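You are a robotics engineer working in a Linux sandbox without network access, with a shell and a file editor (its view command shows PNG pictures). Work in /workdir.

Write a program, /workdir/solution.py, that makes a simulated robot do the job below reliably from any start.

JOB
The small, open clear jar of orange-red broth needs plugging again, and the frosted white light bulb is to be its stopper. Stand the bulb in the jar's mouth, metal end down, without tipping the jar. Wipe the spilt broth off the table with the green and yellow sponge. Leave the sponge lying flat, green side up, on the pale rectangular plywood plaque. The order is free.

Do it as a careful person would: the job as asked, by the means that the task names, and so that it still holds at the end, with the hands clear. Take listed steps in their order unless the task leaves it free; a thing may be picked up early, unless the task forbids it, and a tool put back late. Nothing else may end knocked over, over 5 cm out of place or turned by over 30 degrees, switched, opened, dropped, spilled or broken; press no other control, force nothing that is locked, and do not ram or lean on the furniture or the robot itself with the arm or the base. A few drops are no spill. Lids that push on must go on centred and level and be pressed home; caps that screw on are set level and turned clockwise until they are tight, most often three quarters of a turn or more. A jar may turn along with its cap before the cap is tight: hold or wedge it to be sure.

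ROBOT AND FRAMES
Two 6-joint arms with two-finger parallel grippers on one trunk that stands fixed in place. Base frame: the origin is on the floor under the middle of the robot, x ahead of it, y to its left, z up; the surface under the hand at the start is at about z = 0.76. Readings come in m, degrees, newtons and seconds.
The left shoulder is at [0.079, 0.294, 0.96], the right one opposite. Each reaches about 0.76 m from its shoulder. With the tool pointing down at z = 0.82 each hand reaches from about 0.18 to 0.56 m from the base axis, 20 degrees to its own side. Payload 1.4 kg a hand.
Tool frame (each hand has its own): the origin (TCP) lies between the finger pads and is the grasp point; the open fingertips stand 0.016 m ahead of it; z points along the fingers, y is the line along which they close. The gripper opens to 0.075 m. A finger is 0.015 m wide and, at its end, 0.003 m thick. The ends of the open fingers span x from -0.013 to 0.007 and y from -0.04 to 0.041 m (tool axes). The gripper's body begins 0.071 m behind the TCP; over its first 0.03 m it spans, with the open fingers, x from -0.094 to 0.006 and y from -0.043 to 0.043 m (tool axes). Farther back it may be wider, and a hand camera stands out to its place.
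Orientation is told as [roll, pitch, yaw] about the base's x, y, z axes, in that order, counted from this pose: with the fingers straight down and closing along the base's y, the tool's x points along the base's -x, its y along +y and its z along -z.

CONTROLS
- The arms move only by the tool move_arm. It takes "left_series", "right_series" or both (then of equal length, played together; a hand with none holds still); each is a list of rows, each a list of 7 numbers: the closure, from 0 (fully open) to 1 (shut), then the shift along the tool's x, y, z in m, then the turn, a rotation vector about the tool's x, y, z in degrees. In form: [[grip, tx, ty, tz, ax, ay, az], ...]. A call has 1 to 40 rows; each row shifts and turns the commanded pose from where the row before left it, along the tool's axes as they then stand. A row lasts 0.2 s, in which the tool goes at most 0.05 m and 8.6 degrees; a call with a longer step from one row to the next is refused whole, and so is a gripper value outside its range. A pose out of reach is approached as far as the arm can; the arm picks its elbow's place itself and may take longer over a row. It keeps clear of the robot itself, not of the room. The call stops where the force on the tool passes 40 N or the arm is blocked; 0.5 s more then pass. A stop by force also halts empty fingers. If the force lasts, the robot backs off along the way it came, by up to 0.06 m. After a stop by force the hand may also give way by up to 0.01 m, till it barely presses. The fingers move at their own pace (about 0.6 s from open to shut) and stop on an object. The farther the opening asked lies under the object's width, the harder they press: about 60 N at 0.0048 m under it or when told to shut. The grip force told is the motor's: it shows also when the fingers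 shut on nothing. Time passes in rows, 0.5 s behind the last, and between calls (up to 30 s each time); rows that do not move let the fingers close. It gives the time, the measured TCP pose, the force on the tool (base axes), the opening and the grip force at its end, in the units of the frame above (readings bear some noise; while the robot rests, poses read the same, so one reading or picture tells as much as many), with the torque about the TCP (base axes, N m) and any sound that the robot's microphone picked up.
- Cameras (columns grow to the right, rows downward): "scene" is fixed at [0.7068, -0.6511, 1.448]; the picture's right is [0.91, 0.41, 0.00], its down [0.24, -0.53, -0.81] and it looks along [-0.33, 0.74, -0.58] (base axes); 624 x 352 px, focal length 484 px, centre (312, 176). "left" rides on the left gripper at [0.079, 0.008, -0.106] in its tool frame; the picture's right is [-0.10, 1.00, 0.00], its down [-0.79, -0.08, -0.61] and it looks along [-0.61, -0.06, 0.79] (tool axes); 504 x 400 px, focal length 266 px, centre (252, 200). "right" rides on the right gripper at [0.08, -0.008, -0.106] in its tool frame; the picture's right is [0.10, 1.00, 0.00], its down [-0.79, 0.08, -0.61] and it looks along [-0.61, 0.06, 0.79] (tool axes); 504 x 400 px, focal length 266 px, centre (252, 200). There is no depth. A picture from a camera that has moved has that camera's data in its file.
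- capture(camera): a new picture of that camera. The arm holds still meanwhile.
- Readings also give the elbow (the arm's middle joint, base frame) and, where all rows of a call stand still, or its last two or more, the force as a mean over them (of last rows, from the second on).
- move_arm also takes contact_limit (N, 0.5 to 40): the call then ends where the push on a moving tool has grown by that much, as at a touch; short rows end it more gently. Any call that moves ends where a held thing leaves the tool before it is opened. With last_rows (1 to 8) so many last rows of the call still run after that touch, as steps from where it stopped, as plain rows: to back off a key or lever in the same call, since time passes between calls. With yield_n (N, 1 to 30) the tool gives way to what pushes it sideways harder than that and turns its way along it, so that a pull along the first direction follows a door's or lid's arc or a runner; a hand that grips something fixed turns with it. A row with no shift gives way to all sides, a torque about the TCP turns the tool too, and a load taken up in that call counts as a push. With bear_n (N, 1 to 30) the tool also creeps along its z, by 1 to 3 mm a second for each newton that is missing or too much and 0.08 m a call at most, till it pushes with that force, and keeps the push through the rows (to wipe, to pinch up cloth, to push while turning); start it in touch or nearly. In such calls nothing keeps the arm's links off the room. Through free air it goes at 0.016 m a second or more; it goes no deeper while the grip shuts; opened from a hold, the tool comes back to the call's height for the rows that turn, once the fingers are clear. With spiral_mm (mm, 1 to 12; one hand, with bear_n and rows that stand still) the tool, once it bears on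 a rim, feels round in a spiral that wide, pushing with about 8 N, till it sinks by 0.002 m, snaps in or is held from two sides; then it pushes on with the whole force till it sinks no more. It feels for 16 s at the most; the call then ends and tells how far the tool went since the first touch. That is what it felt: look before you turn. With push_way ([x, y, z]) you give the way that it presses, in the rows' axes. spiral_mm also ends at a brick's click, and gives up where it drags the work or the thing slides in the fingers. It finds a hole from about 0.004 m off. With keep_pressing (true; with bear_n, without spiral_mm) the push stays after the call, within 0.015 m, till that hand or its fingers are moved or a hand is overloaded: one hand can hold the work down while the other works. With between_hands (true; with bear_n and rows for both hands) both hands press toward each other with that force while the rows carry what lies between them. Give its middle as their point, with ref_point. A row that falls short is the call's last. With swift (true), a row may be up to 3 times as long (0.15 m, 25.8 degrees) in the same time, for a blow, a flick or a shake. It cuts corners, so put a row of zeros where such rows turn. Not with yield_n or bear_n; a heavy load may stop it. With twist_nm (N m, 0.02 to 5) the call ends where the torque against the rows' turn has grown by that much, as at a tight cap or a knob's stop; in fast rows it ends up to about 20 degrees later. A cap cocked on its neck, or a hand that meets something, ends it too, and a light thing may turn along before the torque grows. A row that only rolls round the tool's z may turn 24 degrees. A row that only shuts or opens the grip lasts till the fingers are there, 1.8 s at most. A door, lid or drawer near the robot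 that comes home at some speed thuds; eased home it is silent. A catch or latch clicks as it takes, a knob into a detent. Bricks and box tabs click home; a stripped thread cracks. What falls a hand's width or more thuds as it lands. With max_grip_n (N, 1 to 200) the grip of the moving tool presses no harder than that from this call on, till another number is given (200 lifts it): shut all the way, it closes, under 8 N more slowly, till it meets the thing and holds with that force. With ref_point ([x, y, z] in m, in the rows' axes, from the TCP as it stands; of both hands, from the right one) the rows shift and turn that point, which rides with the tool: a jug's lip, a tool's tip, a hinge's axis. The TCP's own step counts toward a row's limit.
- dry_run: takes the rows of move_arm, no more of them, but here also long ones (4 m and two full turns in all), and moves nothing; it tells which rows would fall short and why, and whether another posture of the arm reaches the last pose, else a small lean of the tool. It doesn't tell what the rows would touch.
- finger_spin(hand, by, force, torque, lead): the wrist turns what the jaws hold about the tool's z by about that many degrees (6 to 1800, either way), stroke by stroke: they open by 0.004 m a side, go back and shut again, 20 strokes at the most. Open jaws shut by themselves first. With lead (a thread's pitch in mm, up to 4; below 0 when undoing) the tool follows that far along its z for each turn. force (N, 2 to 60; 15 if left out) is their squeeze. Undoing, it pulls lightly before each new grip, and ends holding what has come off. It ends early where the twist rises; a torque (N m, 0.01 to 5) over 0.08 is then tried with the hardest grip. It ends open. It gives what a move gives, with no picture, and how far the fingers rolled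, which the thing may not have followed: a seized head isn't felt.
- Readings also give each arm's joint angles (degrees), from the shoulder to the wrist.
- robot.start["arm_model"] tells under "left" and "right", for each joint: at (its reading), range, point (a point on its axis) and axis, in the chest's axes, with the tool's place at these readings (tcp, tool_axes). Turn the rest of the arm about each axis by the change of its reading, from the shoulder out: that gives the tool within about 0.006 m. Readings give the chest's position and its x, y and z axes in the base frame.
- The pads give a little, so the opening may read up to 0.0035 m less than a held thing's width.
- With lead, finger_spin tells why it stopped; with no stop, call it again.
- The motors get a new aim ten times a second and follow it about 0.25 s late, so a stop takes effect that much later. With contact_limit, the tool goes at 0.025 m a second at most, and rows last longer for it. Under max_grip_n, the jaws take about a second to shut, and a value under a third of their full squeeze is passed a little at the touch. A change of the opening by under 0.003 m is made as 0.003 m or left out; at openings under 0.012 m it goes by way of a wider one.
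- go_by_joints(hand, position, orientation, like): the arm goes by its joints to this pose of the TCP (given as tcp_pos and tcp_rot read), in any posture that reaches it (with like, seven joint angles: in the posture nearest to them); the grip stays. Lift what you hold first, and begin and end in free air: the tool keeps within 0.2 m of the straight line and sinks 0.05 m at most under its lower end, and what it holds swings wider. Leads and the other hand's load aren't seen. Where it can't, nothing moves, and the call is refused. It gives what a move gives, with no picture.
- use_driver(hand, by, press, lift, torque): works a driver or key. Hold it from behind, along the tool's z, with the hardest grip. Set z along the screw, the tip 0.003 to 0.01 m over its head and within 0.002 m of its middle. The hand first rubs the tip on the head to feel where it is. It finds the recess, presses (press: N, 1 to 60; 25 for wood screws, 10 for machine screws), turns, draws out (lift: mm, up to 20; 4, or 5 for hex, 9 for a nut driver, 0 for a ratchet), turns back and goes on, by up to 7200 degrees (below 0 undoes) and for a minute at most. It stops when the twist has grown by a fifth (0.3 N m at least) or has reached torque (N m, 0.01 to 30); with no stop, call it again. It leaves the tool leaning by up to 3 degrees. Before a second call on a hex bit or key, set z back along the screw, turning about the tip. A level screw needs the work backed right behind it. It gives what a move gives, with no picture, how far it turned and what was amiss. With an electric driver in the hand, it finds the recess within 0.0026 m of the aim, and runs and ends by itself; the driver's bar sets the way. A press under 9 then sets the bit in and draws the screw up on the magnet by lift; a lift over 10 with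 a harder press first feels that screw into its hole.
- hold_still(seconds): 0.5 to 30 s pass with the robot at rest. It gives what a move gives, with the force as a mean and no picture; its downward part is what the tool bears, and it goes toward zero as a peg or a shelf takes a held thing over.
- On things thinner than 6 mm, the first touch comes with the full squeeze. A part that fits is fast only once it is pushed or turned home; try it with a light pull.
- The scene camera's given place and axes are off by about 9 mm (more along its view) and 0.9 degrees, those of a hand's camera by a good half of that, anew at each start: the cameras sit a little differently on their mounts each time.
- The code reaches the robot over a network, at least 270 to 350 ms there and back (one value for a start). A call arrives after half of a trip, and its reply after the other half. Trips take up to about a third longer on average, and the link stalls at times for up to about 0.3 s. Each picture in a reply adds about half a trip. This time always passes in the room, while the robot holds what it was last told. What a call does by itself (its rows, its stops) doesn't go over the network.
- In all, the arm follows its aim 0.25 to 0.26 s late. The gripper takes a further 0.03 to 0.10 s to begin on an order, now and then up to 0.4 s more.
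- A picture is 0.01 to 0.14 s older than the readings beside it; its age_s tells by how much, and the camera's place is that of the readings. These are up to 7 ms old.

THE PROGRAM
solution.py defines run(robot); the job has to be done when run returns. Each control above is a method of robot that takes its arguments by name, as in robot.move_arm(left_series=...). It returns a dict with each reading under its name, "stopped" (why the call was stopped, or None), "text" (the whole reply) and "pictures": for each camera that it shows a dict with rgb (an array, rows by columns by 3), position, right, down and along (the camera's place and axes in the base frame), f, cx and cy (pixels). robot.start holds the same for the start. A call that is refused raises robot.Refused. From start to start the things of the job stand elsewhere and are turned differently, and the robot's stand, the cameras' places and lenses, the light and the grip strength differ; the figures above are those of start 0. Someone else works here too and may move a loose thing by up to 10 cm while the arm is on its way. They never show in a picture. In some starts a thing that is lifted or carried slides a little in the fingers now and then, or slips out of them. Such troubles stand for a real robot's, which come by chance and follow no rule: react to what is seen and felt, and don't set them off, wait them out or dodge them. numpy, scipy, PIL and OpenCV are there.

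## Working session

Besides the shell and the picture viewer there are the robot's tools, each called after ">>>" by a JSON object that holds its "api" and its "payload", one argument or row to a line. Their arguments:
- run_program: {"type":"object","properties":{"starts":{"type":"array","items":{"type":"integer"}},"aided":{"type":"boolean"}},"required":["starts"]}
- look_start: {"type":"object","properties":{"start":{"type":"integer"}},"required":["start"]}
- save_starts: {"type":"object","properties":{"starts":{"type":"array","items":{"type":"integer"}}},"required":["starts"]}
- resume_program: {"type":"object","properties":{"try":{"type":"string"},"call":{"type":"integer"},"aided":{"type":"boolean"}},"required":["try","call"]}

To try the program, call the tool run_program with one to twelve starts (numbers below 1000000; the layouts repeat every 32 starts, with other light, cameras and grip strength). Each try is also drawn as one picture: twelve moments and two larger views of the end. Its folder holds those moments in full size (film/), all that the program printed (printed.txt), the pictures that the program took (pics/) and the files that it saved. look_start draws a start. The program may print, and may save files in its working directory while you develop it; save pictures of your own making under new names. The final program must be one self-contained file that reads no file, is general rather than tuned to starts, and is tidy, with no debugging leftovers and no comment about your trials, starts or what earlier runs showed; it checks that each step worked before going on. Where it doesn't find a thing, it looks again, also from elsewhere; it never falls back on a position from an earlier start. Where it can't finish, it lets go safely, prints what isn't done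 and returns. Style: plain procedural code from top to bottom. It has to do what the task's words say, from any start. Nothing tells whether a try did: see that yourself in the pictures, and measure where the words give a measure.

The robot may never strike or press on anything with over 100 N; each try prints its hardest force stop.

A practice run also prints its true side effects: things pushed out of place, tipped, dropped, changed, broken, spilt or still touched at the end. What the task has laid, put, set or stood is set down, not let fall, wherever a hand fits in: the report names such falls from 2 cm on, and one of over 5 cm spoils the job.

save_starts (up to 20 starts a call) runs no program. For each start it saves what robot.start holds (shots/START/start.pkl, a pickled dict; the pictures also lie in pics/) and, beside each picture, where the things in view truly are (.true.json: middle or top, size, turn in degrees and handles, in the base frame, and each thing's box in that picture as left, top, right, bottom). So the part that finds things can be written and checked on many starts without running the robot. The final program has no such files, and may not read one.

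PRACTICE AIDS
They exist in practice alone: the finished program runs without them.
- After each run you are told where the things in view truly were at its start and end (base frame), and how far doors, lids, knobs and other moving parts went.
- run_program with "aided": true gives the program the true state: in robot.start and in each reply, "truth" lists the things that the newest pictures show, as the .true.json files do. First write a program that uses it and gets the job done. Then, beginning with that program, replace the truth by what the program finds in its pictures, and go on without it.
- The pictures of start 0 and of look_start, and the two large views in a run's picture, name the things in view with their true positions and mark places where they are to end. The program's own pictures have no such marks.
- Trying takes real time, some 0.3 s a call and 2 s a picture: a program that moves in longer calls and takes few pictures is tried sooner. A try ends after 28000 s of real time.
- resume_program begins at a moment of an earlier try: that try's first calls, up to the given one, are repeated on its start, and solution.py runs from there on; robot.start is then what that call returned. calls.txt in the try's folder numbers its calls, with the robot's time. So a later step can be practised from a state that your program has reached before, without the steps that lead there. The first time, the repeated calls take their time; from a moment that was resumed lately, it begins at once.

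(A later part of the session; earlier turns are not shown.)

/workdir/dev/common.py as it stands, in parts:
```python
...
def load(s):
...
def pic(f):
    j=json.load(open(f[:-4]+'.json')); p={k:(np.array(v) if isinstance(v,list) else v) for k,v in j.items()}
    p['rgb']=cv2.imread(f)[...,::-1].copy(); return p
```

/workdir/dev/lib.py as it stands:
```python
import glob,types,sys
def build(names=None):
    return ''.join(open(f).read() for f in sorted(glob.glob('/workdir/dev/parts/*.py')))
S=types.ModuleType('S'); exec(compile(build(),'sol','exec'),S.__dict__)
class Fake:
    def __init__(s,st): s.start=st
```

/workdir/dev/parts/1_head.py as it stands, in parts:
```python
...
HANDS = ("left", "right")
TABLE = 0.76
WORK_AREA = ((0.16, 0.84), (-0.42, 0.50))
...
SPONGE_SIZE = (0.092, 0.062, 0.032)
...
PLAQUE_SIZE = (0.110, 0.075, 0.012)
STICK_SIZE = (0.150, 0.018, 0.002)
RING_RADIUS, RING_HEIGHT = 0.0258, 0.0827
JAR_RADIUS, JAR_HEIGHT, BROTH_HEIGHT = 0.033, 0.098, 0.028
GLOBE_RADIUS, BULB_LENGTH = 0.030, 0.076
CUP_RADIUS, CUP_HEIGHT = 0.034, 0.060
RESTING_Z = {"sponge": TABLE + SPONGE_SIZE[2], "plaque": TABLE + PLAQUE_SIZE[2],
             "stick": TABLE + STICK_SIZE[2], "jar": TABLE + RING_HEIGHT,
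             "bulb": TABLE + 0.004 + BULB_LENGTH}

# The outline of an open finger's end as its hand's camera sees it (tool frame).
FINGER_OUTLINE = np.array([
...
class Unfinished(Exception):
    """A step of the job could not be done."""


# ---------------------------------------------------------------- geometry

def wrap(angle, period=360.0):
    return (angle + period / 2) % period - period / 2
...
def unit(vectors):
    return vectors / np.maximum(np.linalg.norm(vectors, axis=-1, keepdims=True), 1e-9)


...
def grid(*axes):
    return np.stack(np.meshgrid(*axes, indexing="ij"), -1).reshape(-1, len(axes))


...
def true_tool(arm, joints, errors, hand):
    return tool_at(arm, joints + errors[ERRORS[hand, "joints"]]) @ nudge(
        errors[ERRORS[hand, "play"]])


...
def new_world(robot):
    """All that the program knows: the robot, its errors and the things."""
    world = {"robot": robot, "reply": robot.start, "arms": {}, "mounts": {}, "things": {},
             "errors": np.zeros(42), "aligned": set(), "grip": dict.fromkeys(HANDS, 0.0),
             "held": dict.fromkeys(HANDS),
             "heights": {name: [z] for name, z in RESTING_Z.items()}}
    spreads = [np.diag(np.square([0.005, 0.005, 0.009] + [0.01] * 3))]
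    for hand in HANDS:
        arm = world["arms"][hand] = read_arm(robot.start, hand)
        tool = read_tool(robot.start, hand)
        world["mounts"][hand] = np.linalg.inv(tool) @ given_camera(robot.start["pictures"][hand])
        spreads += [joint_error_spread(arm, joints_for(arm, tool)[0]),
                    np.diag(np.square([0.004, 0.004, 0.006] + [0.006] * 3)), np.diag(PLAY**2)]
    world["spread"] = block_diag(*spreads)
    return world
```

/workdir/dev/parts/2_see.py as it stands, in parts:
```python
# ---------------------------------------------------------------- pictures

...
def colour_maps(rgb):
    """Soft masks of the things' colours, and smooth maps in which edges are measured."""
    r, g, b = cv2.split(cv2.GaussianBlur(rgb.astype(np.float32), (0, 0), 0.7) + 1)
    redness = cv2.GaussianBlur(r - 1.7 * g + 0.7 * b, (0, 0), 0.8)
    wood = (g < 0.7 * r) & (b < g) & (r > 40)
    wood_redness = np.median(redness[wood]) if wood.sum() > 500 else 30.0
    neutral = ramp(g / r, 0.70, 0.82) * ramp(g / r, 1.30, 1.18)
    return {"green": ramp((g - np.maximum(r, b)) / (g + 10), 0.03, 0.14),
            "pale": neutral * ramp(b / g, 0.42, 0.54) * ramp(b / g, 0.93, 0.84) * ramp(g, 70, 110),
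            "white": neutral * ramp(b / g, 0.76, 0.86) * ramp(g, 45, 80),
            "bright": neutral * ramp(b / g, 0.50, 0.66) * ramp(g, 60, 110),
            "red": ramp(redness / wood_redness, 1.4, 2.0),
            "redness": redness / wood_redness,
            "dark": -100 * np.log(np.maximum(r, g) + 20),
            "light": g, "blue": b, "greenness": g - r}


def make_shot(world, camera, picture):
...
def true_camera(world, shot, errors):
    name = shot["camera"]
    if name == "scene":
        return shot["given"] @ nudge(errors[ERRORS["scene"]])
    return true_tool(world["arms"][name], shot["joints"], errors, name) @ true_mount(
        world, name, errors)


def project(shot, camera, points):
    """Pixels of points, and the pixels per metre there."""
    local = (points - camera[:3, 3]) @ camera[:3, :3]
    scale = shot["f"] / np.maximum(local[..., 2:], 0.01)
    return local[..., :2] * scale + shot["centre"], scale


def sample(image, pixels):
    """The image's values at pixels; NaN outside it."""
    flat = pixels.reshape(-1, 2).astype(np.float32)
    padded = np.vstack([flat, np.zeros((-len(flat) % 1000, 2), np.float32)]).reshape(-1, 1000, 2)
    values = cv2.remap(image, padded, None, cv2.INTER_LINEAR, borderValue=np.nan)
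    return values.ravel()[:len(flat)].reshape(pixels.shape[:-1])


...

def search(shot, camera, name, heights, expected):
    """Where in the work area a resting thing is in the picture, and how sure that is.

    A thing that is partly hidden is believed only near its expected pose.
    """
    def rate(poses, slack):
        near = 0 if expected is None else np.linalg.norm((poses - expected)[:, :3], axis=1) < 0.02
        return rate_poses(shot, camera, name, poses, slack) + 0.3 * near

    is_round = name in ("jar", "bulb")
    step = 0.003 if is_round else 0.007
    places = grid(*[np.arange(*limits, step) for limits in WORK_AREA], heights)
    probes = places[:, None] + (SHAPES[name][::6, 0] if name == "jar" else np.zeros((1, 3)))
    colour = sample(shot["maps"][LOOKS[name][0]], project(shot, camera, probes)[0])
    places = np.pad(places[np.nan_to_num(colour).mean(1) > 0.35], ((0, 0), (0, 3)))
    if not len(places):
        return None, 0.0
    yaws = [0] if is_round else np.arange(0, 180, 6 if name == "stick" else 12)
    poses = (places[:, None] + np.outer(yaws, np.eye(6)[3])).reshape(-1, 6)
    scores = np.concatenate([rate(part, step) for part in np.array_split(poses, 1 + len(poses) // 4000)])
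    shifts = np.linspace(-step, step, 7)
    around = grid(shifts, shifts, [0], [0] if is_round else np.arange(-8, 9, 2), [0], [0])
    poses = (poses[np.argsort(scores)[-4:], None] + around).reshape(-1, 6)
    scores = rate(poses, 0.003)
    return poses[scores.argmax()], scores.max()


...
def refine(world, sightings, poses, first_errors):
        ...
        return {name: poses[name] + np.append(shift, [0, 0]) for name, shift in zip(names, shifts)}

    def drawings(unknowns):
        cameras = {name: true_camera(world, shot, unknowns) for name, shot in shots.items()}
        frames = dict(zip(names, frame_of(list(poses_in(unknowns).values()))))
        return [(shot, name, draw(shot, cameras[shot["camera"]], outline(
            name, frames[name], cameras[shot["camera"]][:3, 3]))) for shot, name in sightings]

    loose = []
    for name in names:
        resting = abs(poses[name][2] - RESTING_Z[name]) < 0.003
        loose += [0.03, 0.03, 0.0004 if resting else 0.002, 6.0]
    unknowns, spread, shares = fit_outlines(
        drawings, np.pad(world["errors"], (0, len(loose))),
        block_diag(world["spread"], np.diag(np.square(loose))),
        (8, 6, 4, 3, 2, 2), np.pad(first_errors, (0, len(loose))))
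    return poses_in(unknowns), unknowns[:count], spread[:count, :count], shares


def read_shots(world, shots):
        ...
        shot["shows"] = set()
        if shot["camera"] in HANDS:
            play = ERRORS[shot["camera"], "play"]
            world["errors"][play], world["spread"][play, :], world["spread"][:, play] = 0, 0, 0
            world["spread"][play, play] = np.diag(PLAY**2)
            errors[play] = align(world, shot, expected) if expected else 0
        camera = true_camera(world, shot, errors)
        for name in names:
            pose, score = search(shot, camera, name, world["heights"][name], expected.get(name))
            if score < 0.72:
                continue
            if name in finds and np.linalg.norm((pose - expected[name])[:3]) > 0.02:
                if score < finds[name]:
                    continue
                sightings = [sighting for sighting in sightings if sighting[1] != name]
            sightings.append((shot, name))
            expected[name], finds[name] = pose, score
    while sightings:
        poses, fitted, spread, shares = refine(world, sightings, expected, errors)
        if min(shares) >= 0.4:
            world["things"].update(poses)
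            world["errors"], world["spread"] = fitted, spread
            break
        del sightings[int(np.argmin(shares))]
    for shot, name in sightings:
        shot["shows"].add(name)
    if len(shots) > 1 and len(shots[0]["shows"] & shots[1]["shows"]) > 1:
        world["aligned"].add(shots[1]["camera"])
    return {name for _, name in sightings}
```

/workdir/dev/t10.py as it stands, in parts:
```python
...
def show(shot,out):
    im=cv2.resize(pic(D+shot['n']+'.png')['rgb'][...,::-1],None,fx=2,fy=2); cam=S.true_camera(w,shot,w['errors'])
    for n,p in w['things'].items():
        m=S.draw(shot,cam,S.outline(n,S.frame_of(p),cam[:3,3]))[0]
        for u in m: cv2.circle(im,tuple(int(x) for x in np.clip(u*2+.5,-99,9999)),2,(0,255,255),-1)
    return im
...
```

View /workdir/dev/m0.png

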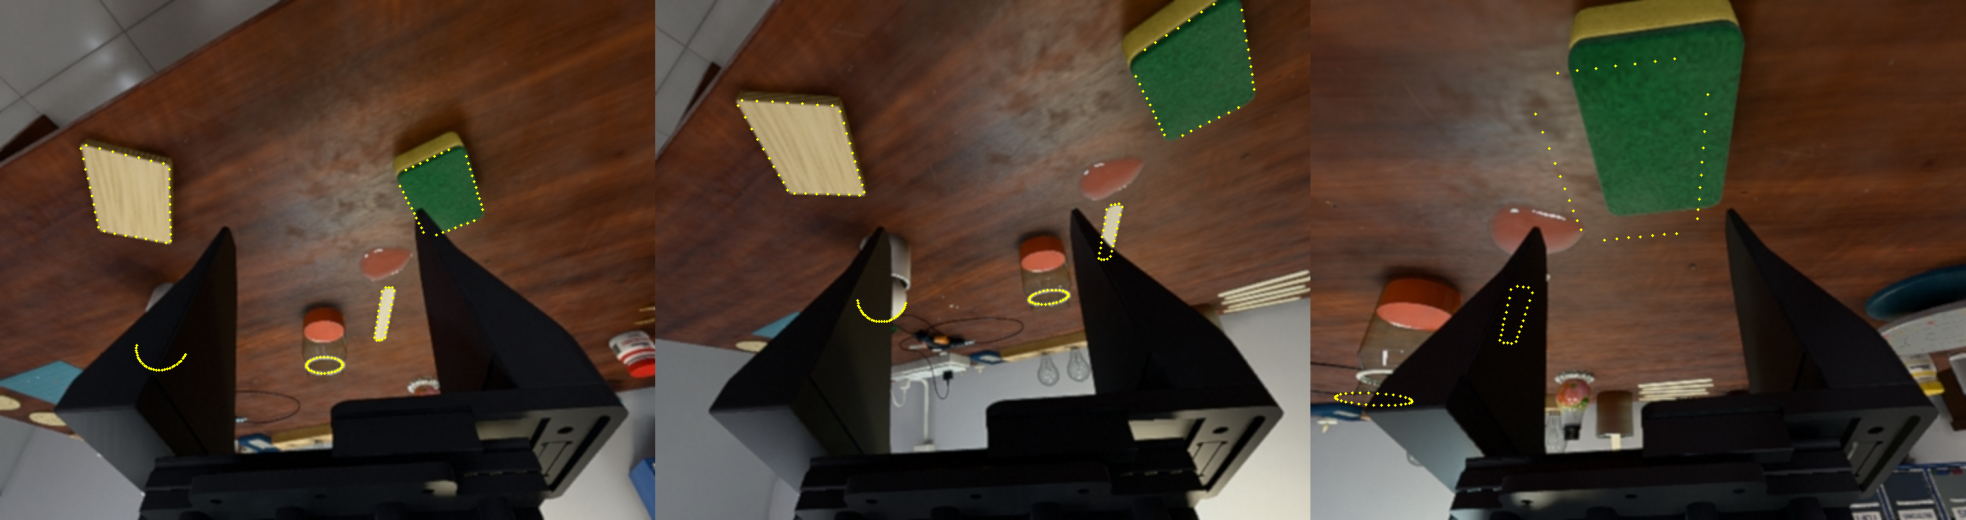

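```bash
cd /workdir/dev; python - <<'EOF'
from common import *
fs=sorted(glob.glob('../runs/006_start0/pics/*scene.png')); print([f[-13:-10] for f in fs])
im=cv2.imread('../runs/006_start0/pics/073_right.png')
a=cv2.resize(im[0:290,150:360],None,fx=2.4,fy=2.4,interpolation=cv2.INTER_CUBIC)
o=[a]+[cv2.resize(cv2.imread(f)[120:352,x:x+120],None,fx=3,fy=3,interpolation=cv2.INTER_CUBIC) for f,x in ((fs[-5],270),(fs[-3],380),(fs[-1],380))]
cv2.imwrite('m0.png',np.hstack(o))
EOF
```

```text
['000', '005', '010', '038', '044', '053', '058', '063', '074', '080', '084', '091', '097']
```

View /workdir/dev/m0.png

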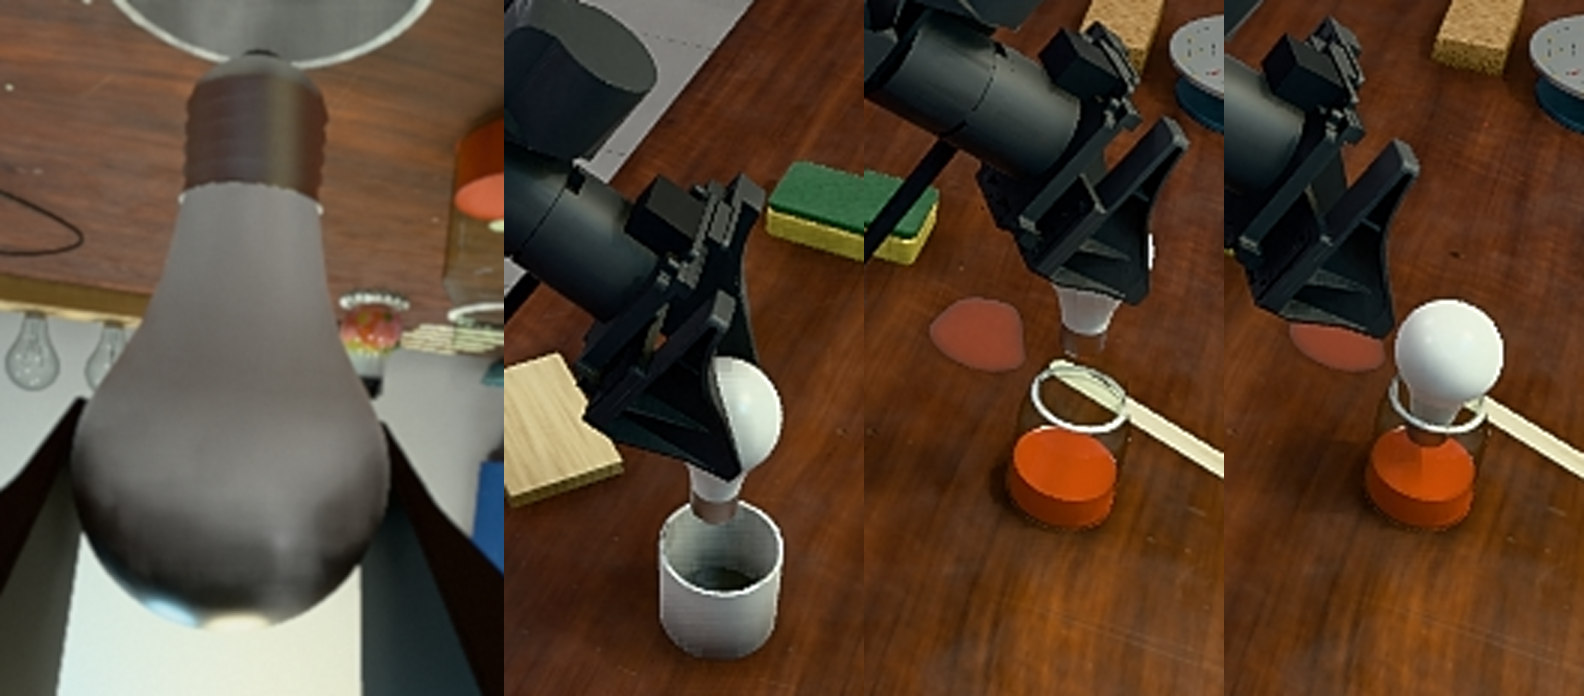

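```bash
cd /workdir/dev; python - <<'EOF'
from common import *
from lib import *
from scipy.optimize import least_squares
w=pickle.load(open('../runs/006_start0/w.pkl','rb'))
p=pic('../runs/006_start0/pics/073_right.png'); s=S.make_shot(w,'right',p); cam=S.true_camera(w,s,w['errors'])
tool=S.true_tool(w['arms']['right'],s['joints'],w['errors'],'right')
def ray(x,y):
    u=np.array([(x+.5)/2.4-.5+150,(y+.5)/2.4-.5]); return cam[:3,:3]@S.unit(np.append((u-s['centre'])/s['f'],1))
G=[(73,460),(388,470),(85,530),(375,545),(130,592),(330,597),(230,630),(180,622),(290,620)]
o=cam[:3,3]
c=least_squares(lambda c:[np.linalg.norm(np.cross(c-o,ray(*g)))-.03 for g in G],tool[:3,3]).x
print('globe in tool',np.linalg.inv(tool)@np.append(c,1), c-tool[:3,3])
a=Rotation.from_euler('y',2,degrees=True).apply([0,0,1])
for y,l,r in ((100,188,327),(180,185,324),(205,179,322),(250,170,325),(300,153,332),(330,138,344),(350,125,355),(400,90,376),(50,258,259)):
    out=[]
    for x in (l,r):
        d=ray(x,y); t=np.linalg.lstsq(np.stack([d,-a],1),c-o,rcond=None)[0]; n=S.unit(np.cross(d,a)); out+=[t[1],(o-c)@n]
    print(y,round((out[0]+out[2])/2*1e3,1),round(abs(out[1]-out[3])/2*1e3,1),round((out[1]+out[3])/2*1e3,1))
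EOF
```

```text
globe in tool [0.0012 0.0006 0.0003 1.    ] [-0.0005  0.0005 -0.0012]
100 -68.5 12.7 1.7
180 -54.5 12.8 0.9
205 -50.0 13.2 1.2
250 -41.9 14.4 1.0
300 -32.6 16.8 1.1
330 -27.1 19.3 0.8
350 -23.3 21.6 0.7
400 -14.0 26.8 1.1
50 -77.6 0.1 2.4
```

```bash
cd /workdir/dev; python - <<'EOF'
p='parts/1_head.py'; s=open(p).read()
a=s.index('RESTING_Z = {'); b=s.index('# The outline of an open finger')
s=s[:a]+'''SEATED = 0.021  # from the jar's mouth up to the globe's middle
NECK = np.array([[-0.050, 0.0132], [-0.042, 0.0144], [-0.033, 0.0166], [-0.027, 0.0193],
                 [-0.020, 0.0235], [-0.014, 0.0266]])  # the bulb's radius at heights on its axis

'''+s[b:]
s=s.replace('''    """A step of the job could not be done."""
''','''    """A step of the job could not be done."""


class Setback(Exception):
    """A step went wrong and is to be begun again."""
''')
s=s.replace('''             "held": dict.fromkeys(HANDS),
             "heights": {name: [z] for name, z in RESTING_Z.items()}}''','''             "held": dict.fromkeys(HANDS), "spill": None, "bulb lifted": False}''')
open(p,'w').write(s)

p='parts/2_see.py'; s=open(p).read()
s=s.replace('''def search(shot, camera, name, heights, expected):''','''def resting_z(world, name, places):
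    """The height of a thing's origin where it rests at these places."""
    def within(other, distance):
        return other in things and np.linalg.norm(places - things[other][:2], axis=-1) < distance

    things = world["things"]
    if name == "sponge":
        z = SPONGE_SIZE[2] + PLAQUE_SIZE[2] * within("plaque", 0.045)
    elif name == "bulb":
        z = BULB_LENGTH + 0.004
        if world["bulb lifted"]:
            z = np.where(within("cup", 0.03), z, GLOBE_RADIUS)
            z = np.where(within("jar", 0.025), JAR_HEIGHT + SEATED, z)
    else:
        z = {"plaque": PLAQUE_SIZE[2], "stick": STICK_SIZE[2], "jar": RING_HEIGHT}[name]
    return np.full(places.shape[:-1], TABLE) + z


def search(world, shot, camera, name, expected):''')
s=s.replace('''    places = grid(*[np.arange(*limits, step) for limits in WORK_AREA], heights)
''','''    places = grid(*[np.arange(*limits, step) for limits in WORK_AREA])
    places = np.column_stack([places, resting_z(world, name, places)])
''')
s=s.replace('''    loose = []
    for name in names:
        resting = abs(poses[name][2] - RESTING_Z[name]) < 0.003
        loose += [0.03, 0.03, 0.0004 if resting else 0.002, 6.0]
''','''    loose = [0.03, 0.03, 0.0005, 6.0] * len(names)
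''')
s=s.replace('search(shot, camera, name, world["heights"][name], expected.get(name))','search(world, shot, camera, name, expected.get(name))')
s=s.replace('''    for shot, name in sightings:
        shot["shows"].add(name)
''','''    for shot, name in sightings:
        shot["shows"].add(name)
    if "bulb" in world["things"] and not world["bulb lifted"]:
        world["things"]["cup"] = world["things"]["bulb"]
''')
s+='''

# ---------------------------------------------------------------- the spill

def hidden_by_jar(world, eye, points):
    """Whether the broth in the jar stands between the eye and points of the table."""
    if "jar" not in world["things"]:
        return np.zeros(len(points), bool)
    shares = np.linspace(0, BROTH_HEIGHT + 0.015, 8) / (eye[2] - TABLE)
    sights = points[:, None] + shares[:, None] * (eye - points)[:, None]
    distances = np.linalg.norm((sights - world["things"]["jar"][:3])[..., :2], axis=-1)
    return distances.min(1) < JAR_RADIUS + 0.008


def redness_of_table(world, shot, points):
    """How red points of the table are beside its wood; NaN where they don't show."""
    camera = true_camera(world, shot, world["errors"])
    pixels = project(shot, camera, points)[0]
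    shows = (sample(shot["maps"]["table"], pixels) > 0.5) & ~hidden_by_jar(
        world, camera[:3, 3], points)
    return np.where(shows, sample(shot["maps"]["redness"], pixels), np.nan)


def find_spill(world, shots):
    """Points of the largest puddle that these pictures show, or None."""
    axes = [np.arange(*limits, 0.002) for limits in WORK_AREA]
    points = grid(*axes, [TABLE])
    maps = np.array([redness_of_table(world, shot, points) for shot in shots])
    redness = np.nansum(maps, 0) / np.isfinite(maps).sum(0).clip(1)
    wet = (redness > 1.5).reshape(len(axes[0]), -1).astype(np.uint8)
    wet = cv2.morphologyEx(wet, cv2.MORPH_OPEN, np.ones((3, 3), np.uint8))
    wet = cv2.morphologyEx(wet, cv2.MORPH_CLOSE, np.ones((5, 5), np.uint8))
    count, labels, stats, _ = cv2.connectedComponentsWithStats(wet)
    if count < 2 or stats[1:, cv2.CC_STAT_AREA].max() < 150:
        return None
    return points[labels.ravel() == 1 + stats[1:, cv2.CC_STAT_AREA].argmax()]
'''
s=s.replace('''            "redness": redness / wood_redness,
''','''            "redness": redness / wood_redness,
            "table": ((g < 0.95 * r) & (r > 35)).astype(np.float32),
''')
open(p,'w').write(s)
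EOF
cat > t12.py <<'EOF'
from common import *
from lib import *
import sys
ims=[]
for s in range(40):
    st,T,B=load(s); w=S.new_world(Fake(st))
    sc=S.make_shot(w,'scene',st['pictures']['scene']); 
    w['things']['jar']=np.array([*T['jar'][:2],.8427,0,0,0])
    c=T['bulb'][:2]+[.07,.30]
    pts=S.grid(c[0]+np.arange(-.07,.07,.001),c[1]+np.arange(-.07,.07,.001),[.76])
    row=[]
    for sh in (sc,S.make_shot(w,'left',st['pictures']['left'])):
        m=S.redness_of_table(w,sh,pts).reshape(int(len(pts)**.5+.5),-1) if int(len(pts)**.5+.5)**2==len(pts) else None
        if m is None:
            n=len(np.arange(-.07,.07,.001)); m=S.redness_of_table(w,sh,pts).reshape(n,n)
        im=cv2.applyColorMap(np.uint8(np.clip(np.nan_to_num(m)/3,0,1)*255),cv2.COLORMAP_JET); im[np.isnan(m)]=0; row.append(im[:140,:140])
    im=np.hstack(row); cv2.putText(im,str(s),(2,12),0,.45,(255,255,255),1); ims.append(im)
    p=S.find_spill(w,[sc]); print(s,None if p is None else (len(p),((p.mean(0)[:2]-c)*1e3).round().tolist()),end='; ')
cv2.imwrite('m0.png',np.vstack([np.hstack(ims[i:i+5]) for i in range(0,40,5)]))
EOF
python t12.py
```

```text
0 (820, [-0.0, -23.0]); 1 (783, [-10.0, -11.0]); 2 (804, [12.0, -21.0]); 3 (877, [-14.0, 8.0]); 4 (936, [-3.0, 23.0]); 5 (832, [-13.0, -12.0]); 6 (654, [-11.0, -7.0]); 7 (805, [-26.0, 0.0]); 8 (756, [3.0, -8.0]); 9 (771, [-10.0, -24.0]); 10 (862, [-5.0, 6.0]); 11 (846, [-10.0, 13.0]); 12 (865, [-20.0, -5.0]); 13 (900, [-2.0, 10.0]); 14 (835, [2.0, -9.0]); 15 (797, [-22.0, -25.0]); 16 (837, [-0.0, -29.0]); 17 (826, [-6.0, -29.0]); 18 (862, [-14.0, 2.0]); 19 (854, [-11.0, -14.0]); 20 (874, [-12.0, -1.0]); 21 (764, [-10.0, -21.0]); 22 (786, [-5.0, -33.0]); 23 (698, [-5.0, -11.0]); 24 (848, [-24.0, 7.0]); 25 (813, [-18.0, -16.0]); 26 (954, [-20.0, 5.0]); 27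 (910, [-32.0, 6.0]); 28 (882, [-7.0, -5.0]); 29 (312, [-7.0, -14.0]); 30 (771, [-20.0, 14.0]); Traceback (most recent call last):
  File "/workdir/dev/t12.py", line 8, in <module>
    w['things']['jar']=np.array([*T['jar'][:2],.8427,0,0,0])
                                  ~^^^^^^^
KeyError: 'jar'
```

View /workdir/dev/m0.png

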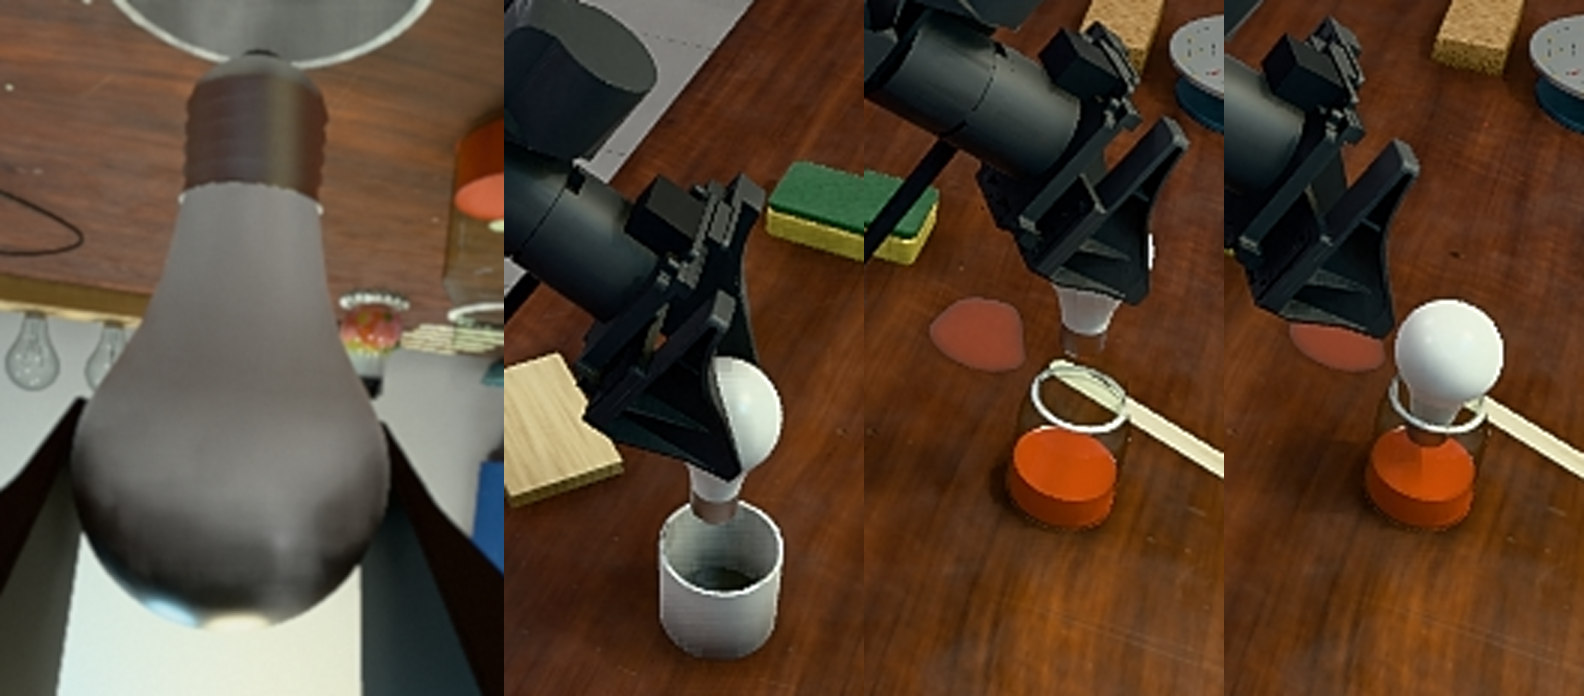

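```bash
cd /workdir/dev; sed -i "s/^    w\['things'\]\['jar'\]=.*/    if 'jar' in T: w['things']['jar']=np.array([*T['jar'][:2],.8427,0,0,0])/" t12.py; python t12.py | tail -c 300 && echo ok
```

```text
]); 28 (882, [-7.0, -5.0]); 29 (312, [-7.0, -14.0]); 30 (771, [-20.0, 14.0]); 31 (940, [75.0, -247.0]); 32 (804, [1.0, -6.0]); 33 (794, [-16.0, -17.0]); 34 (961, [-8.0, 11.0]); 35 (902, [9.0, -1.0]); 36 (882, [-16.0, 1.0]); 37 (736, [7.0, -11.0]); 38 (811, [-25.0, -15.0]); 39 (789, [-13.0, -10.0]); ok
```

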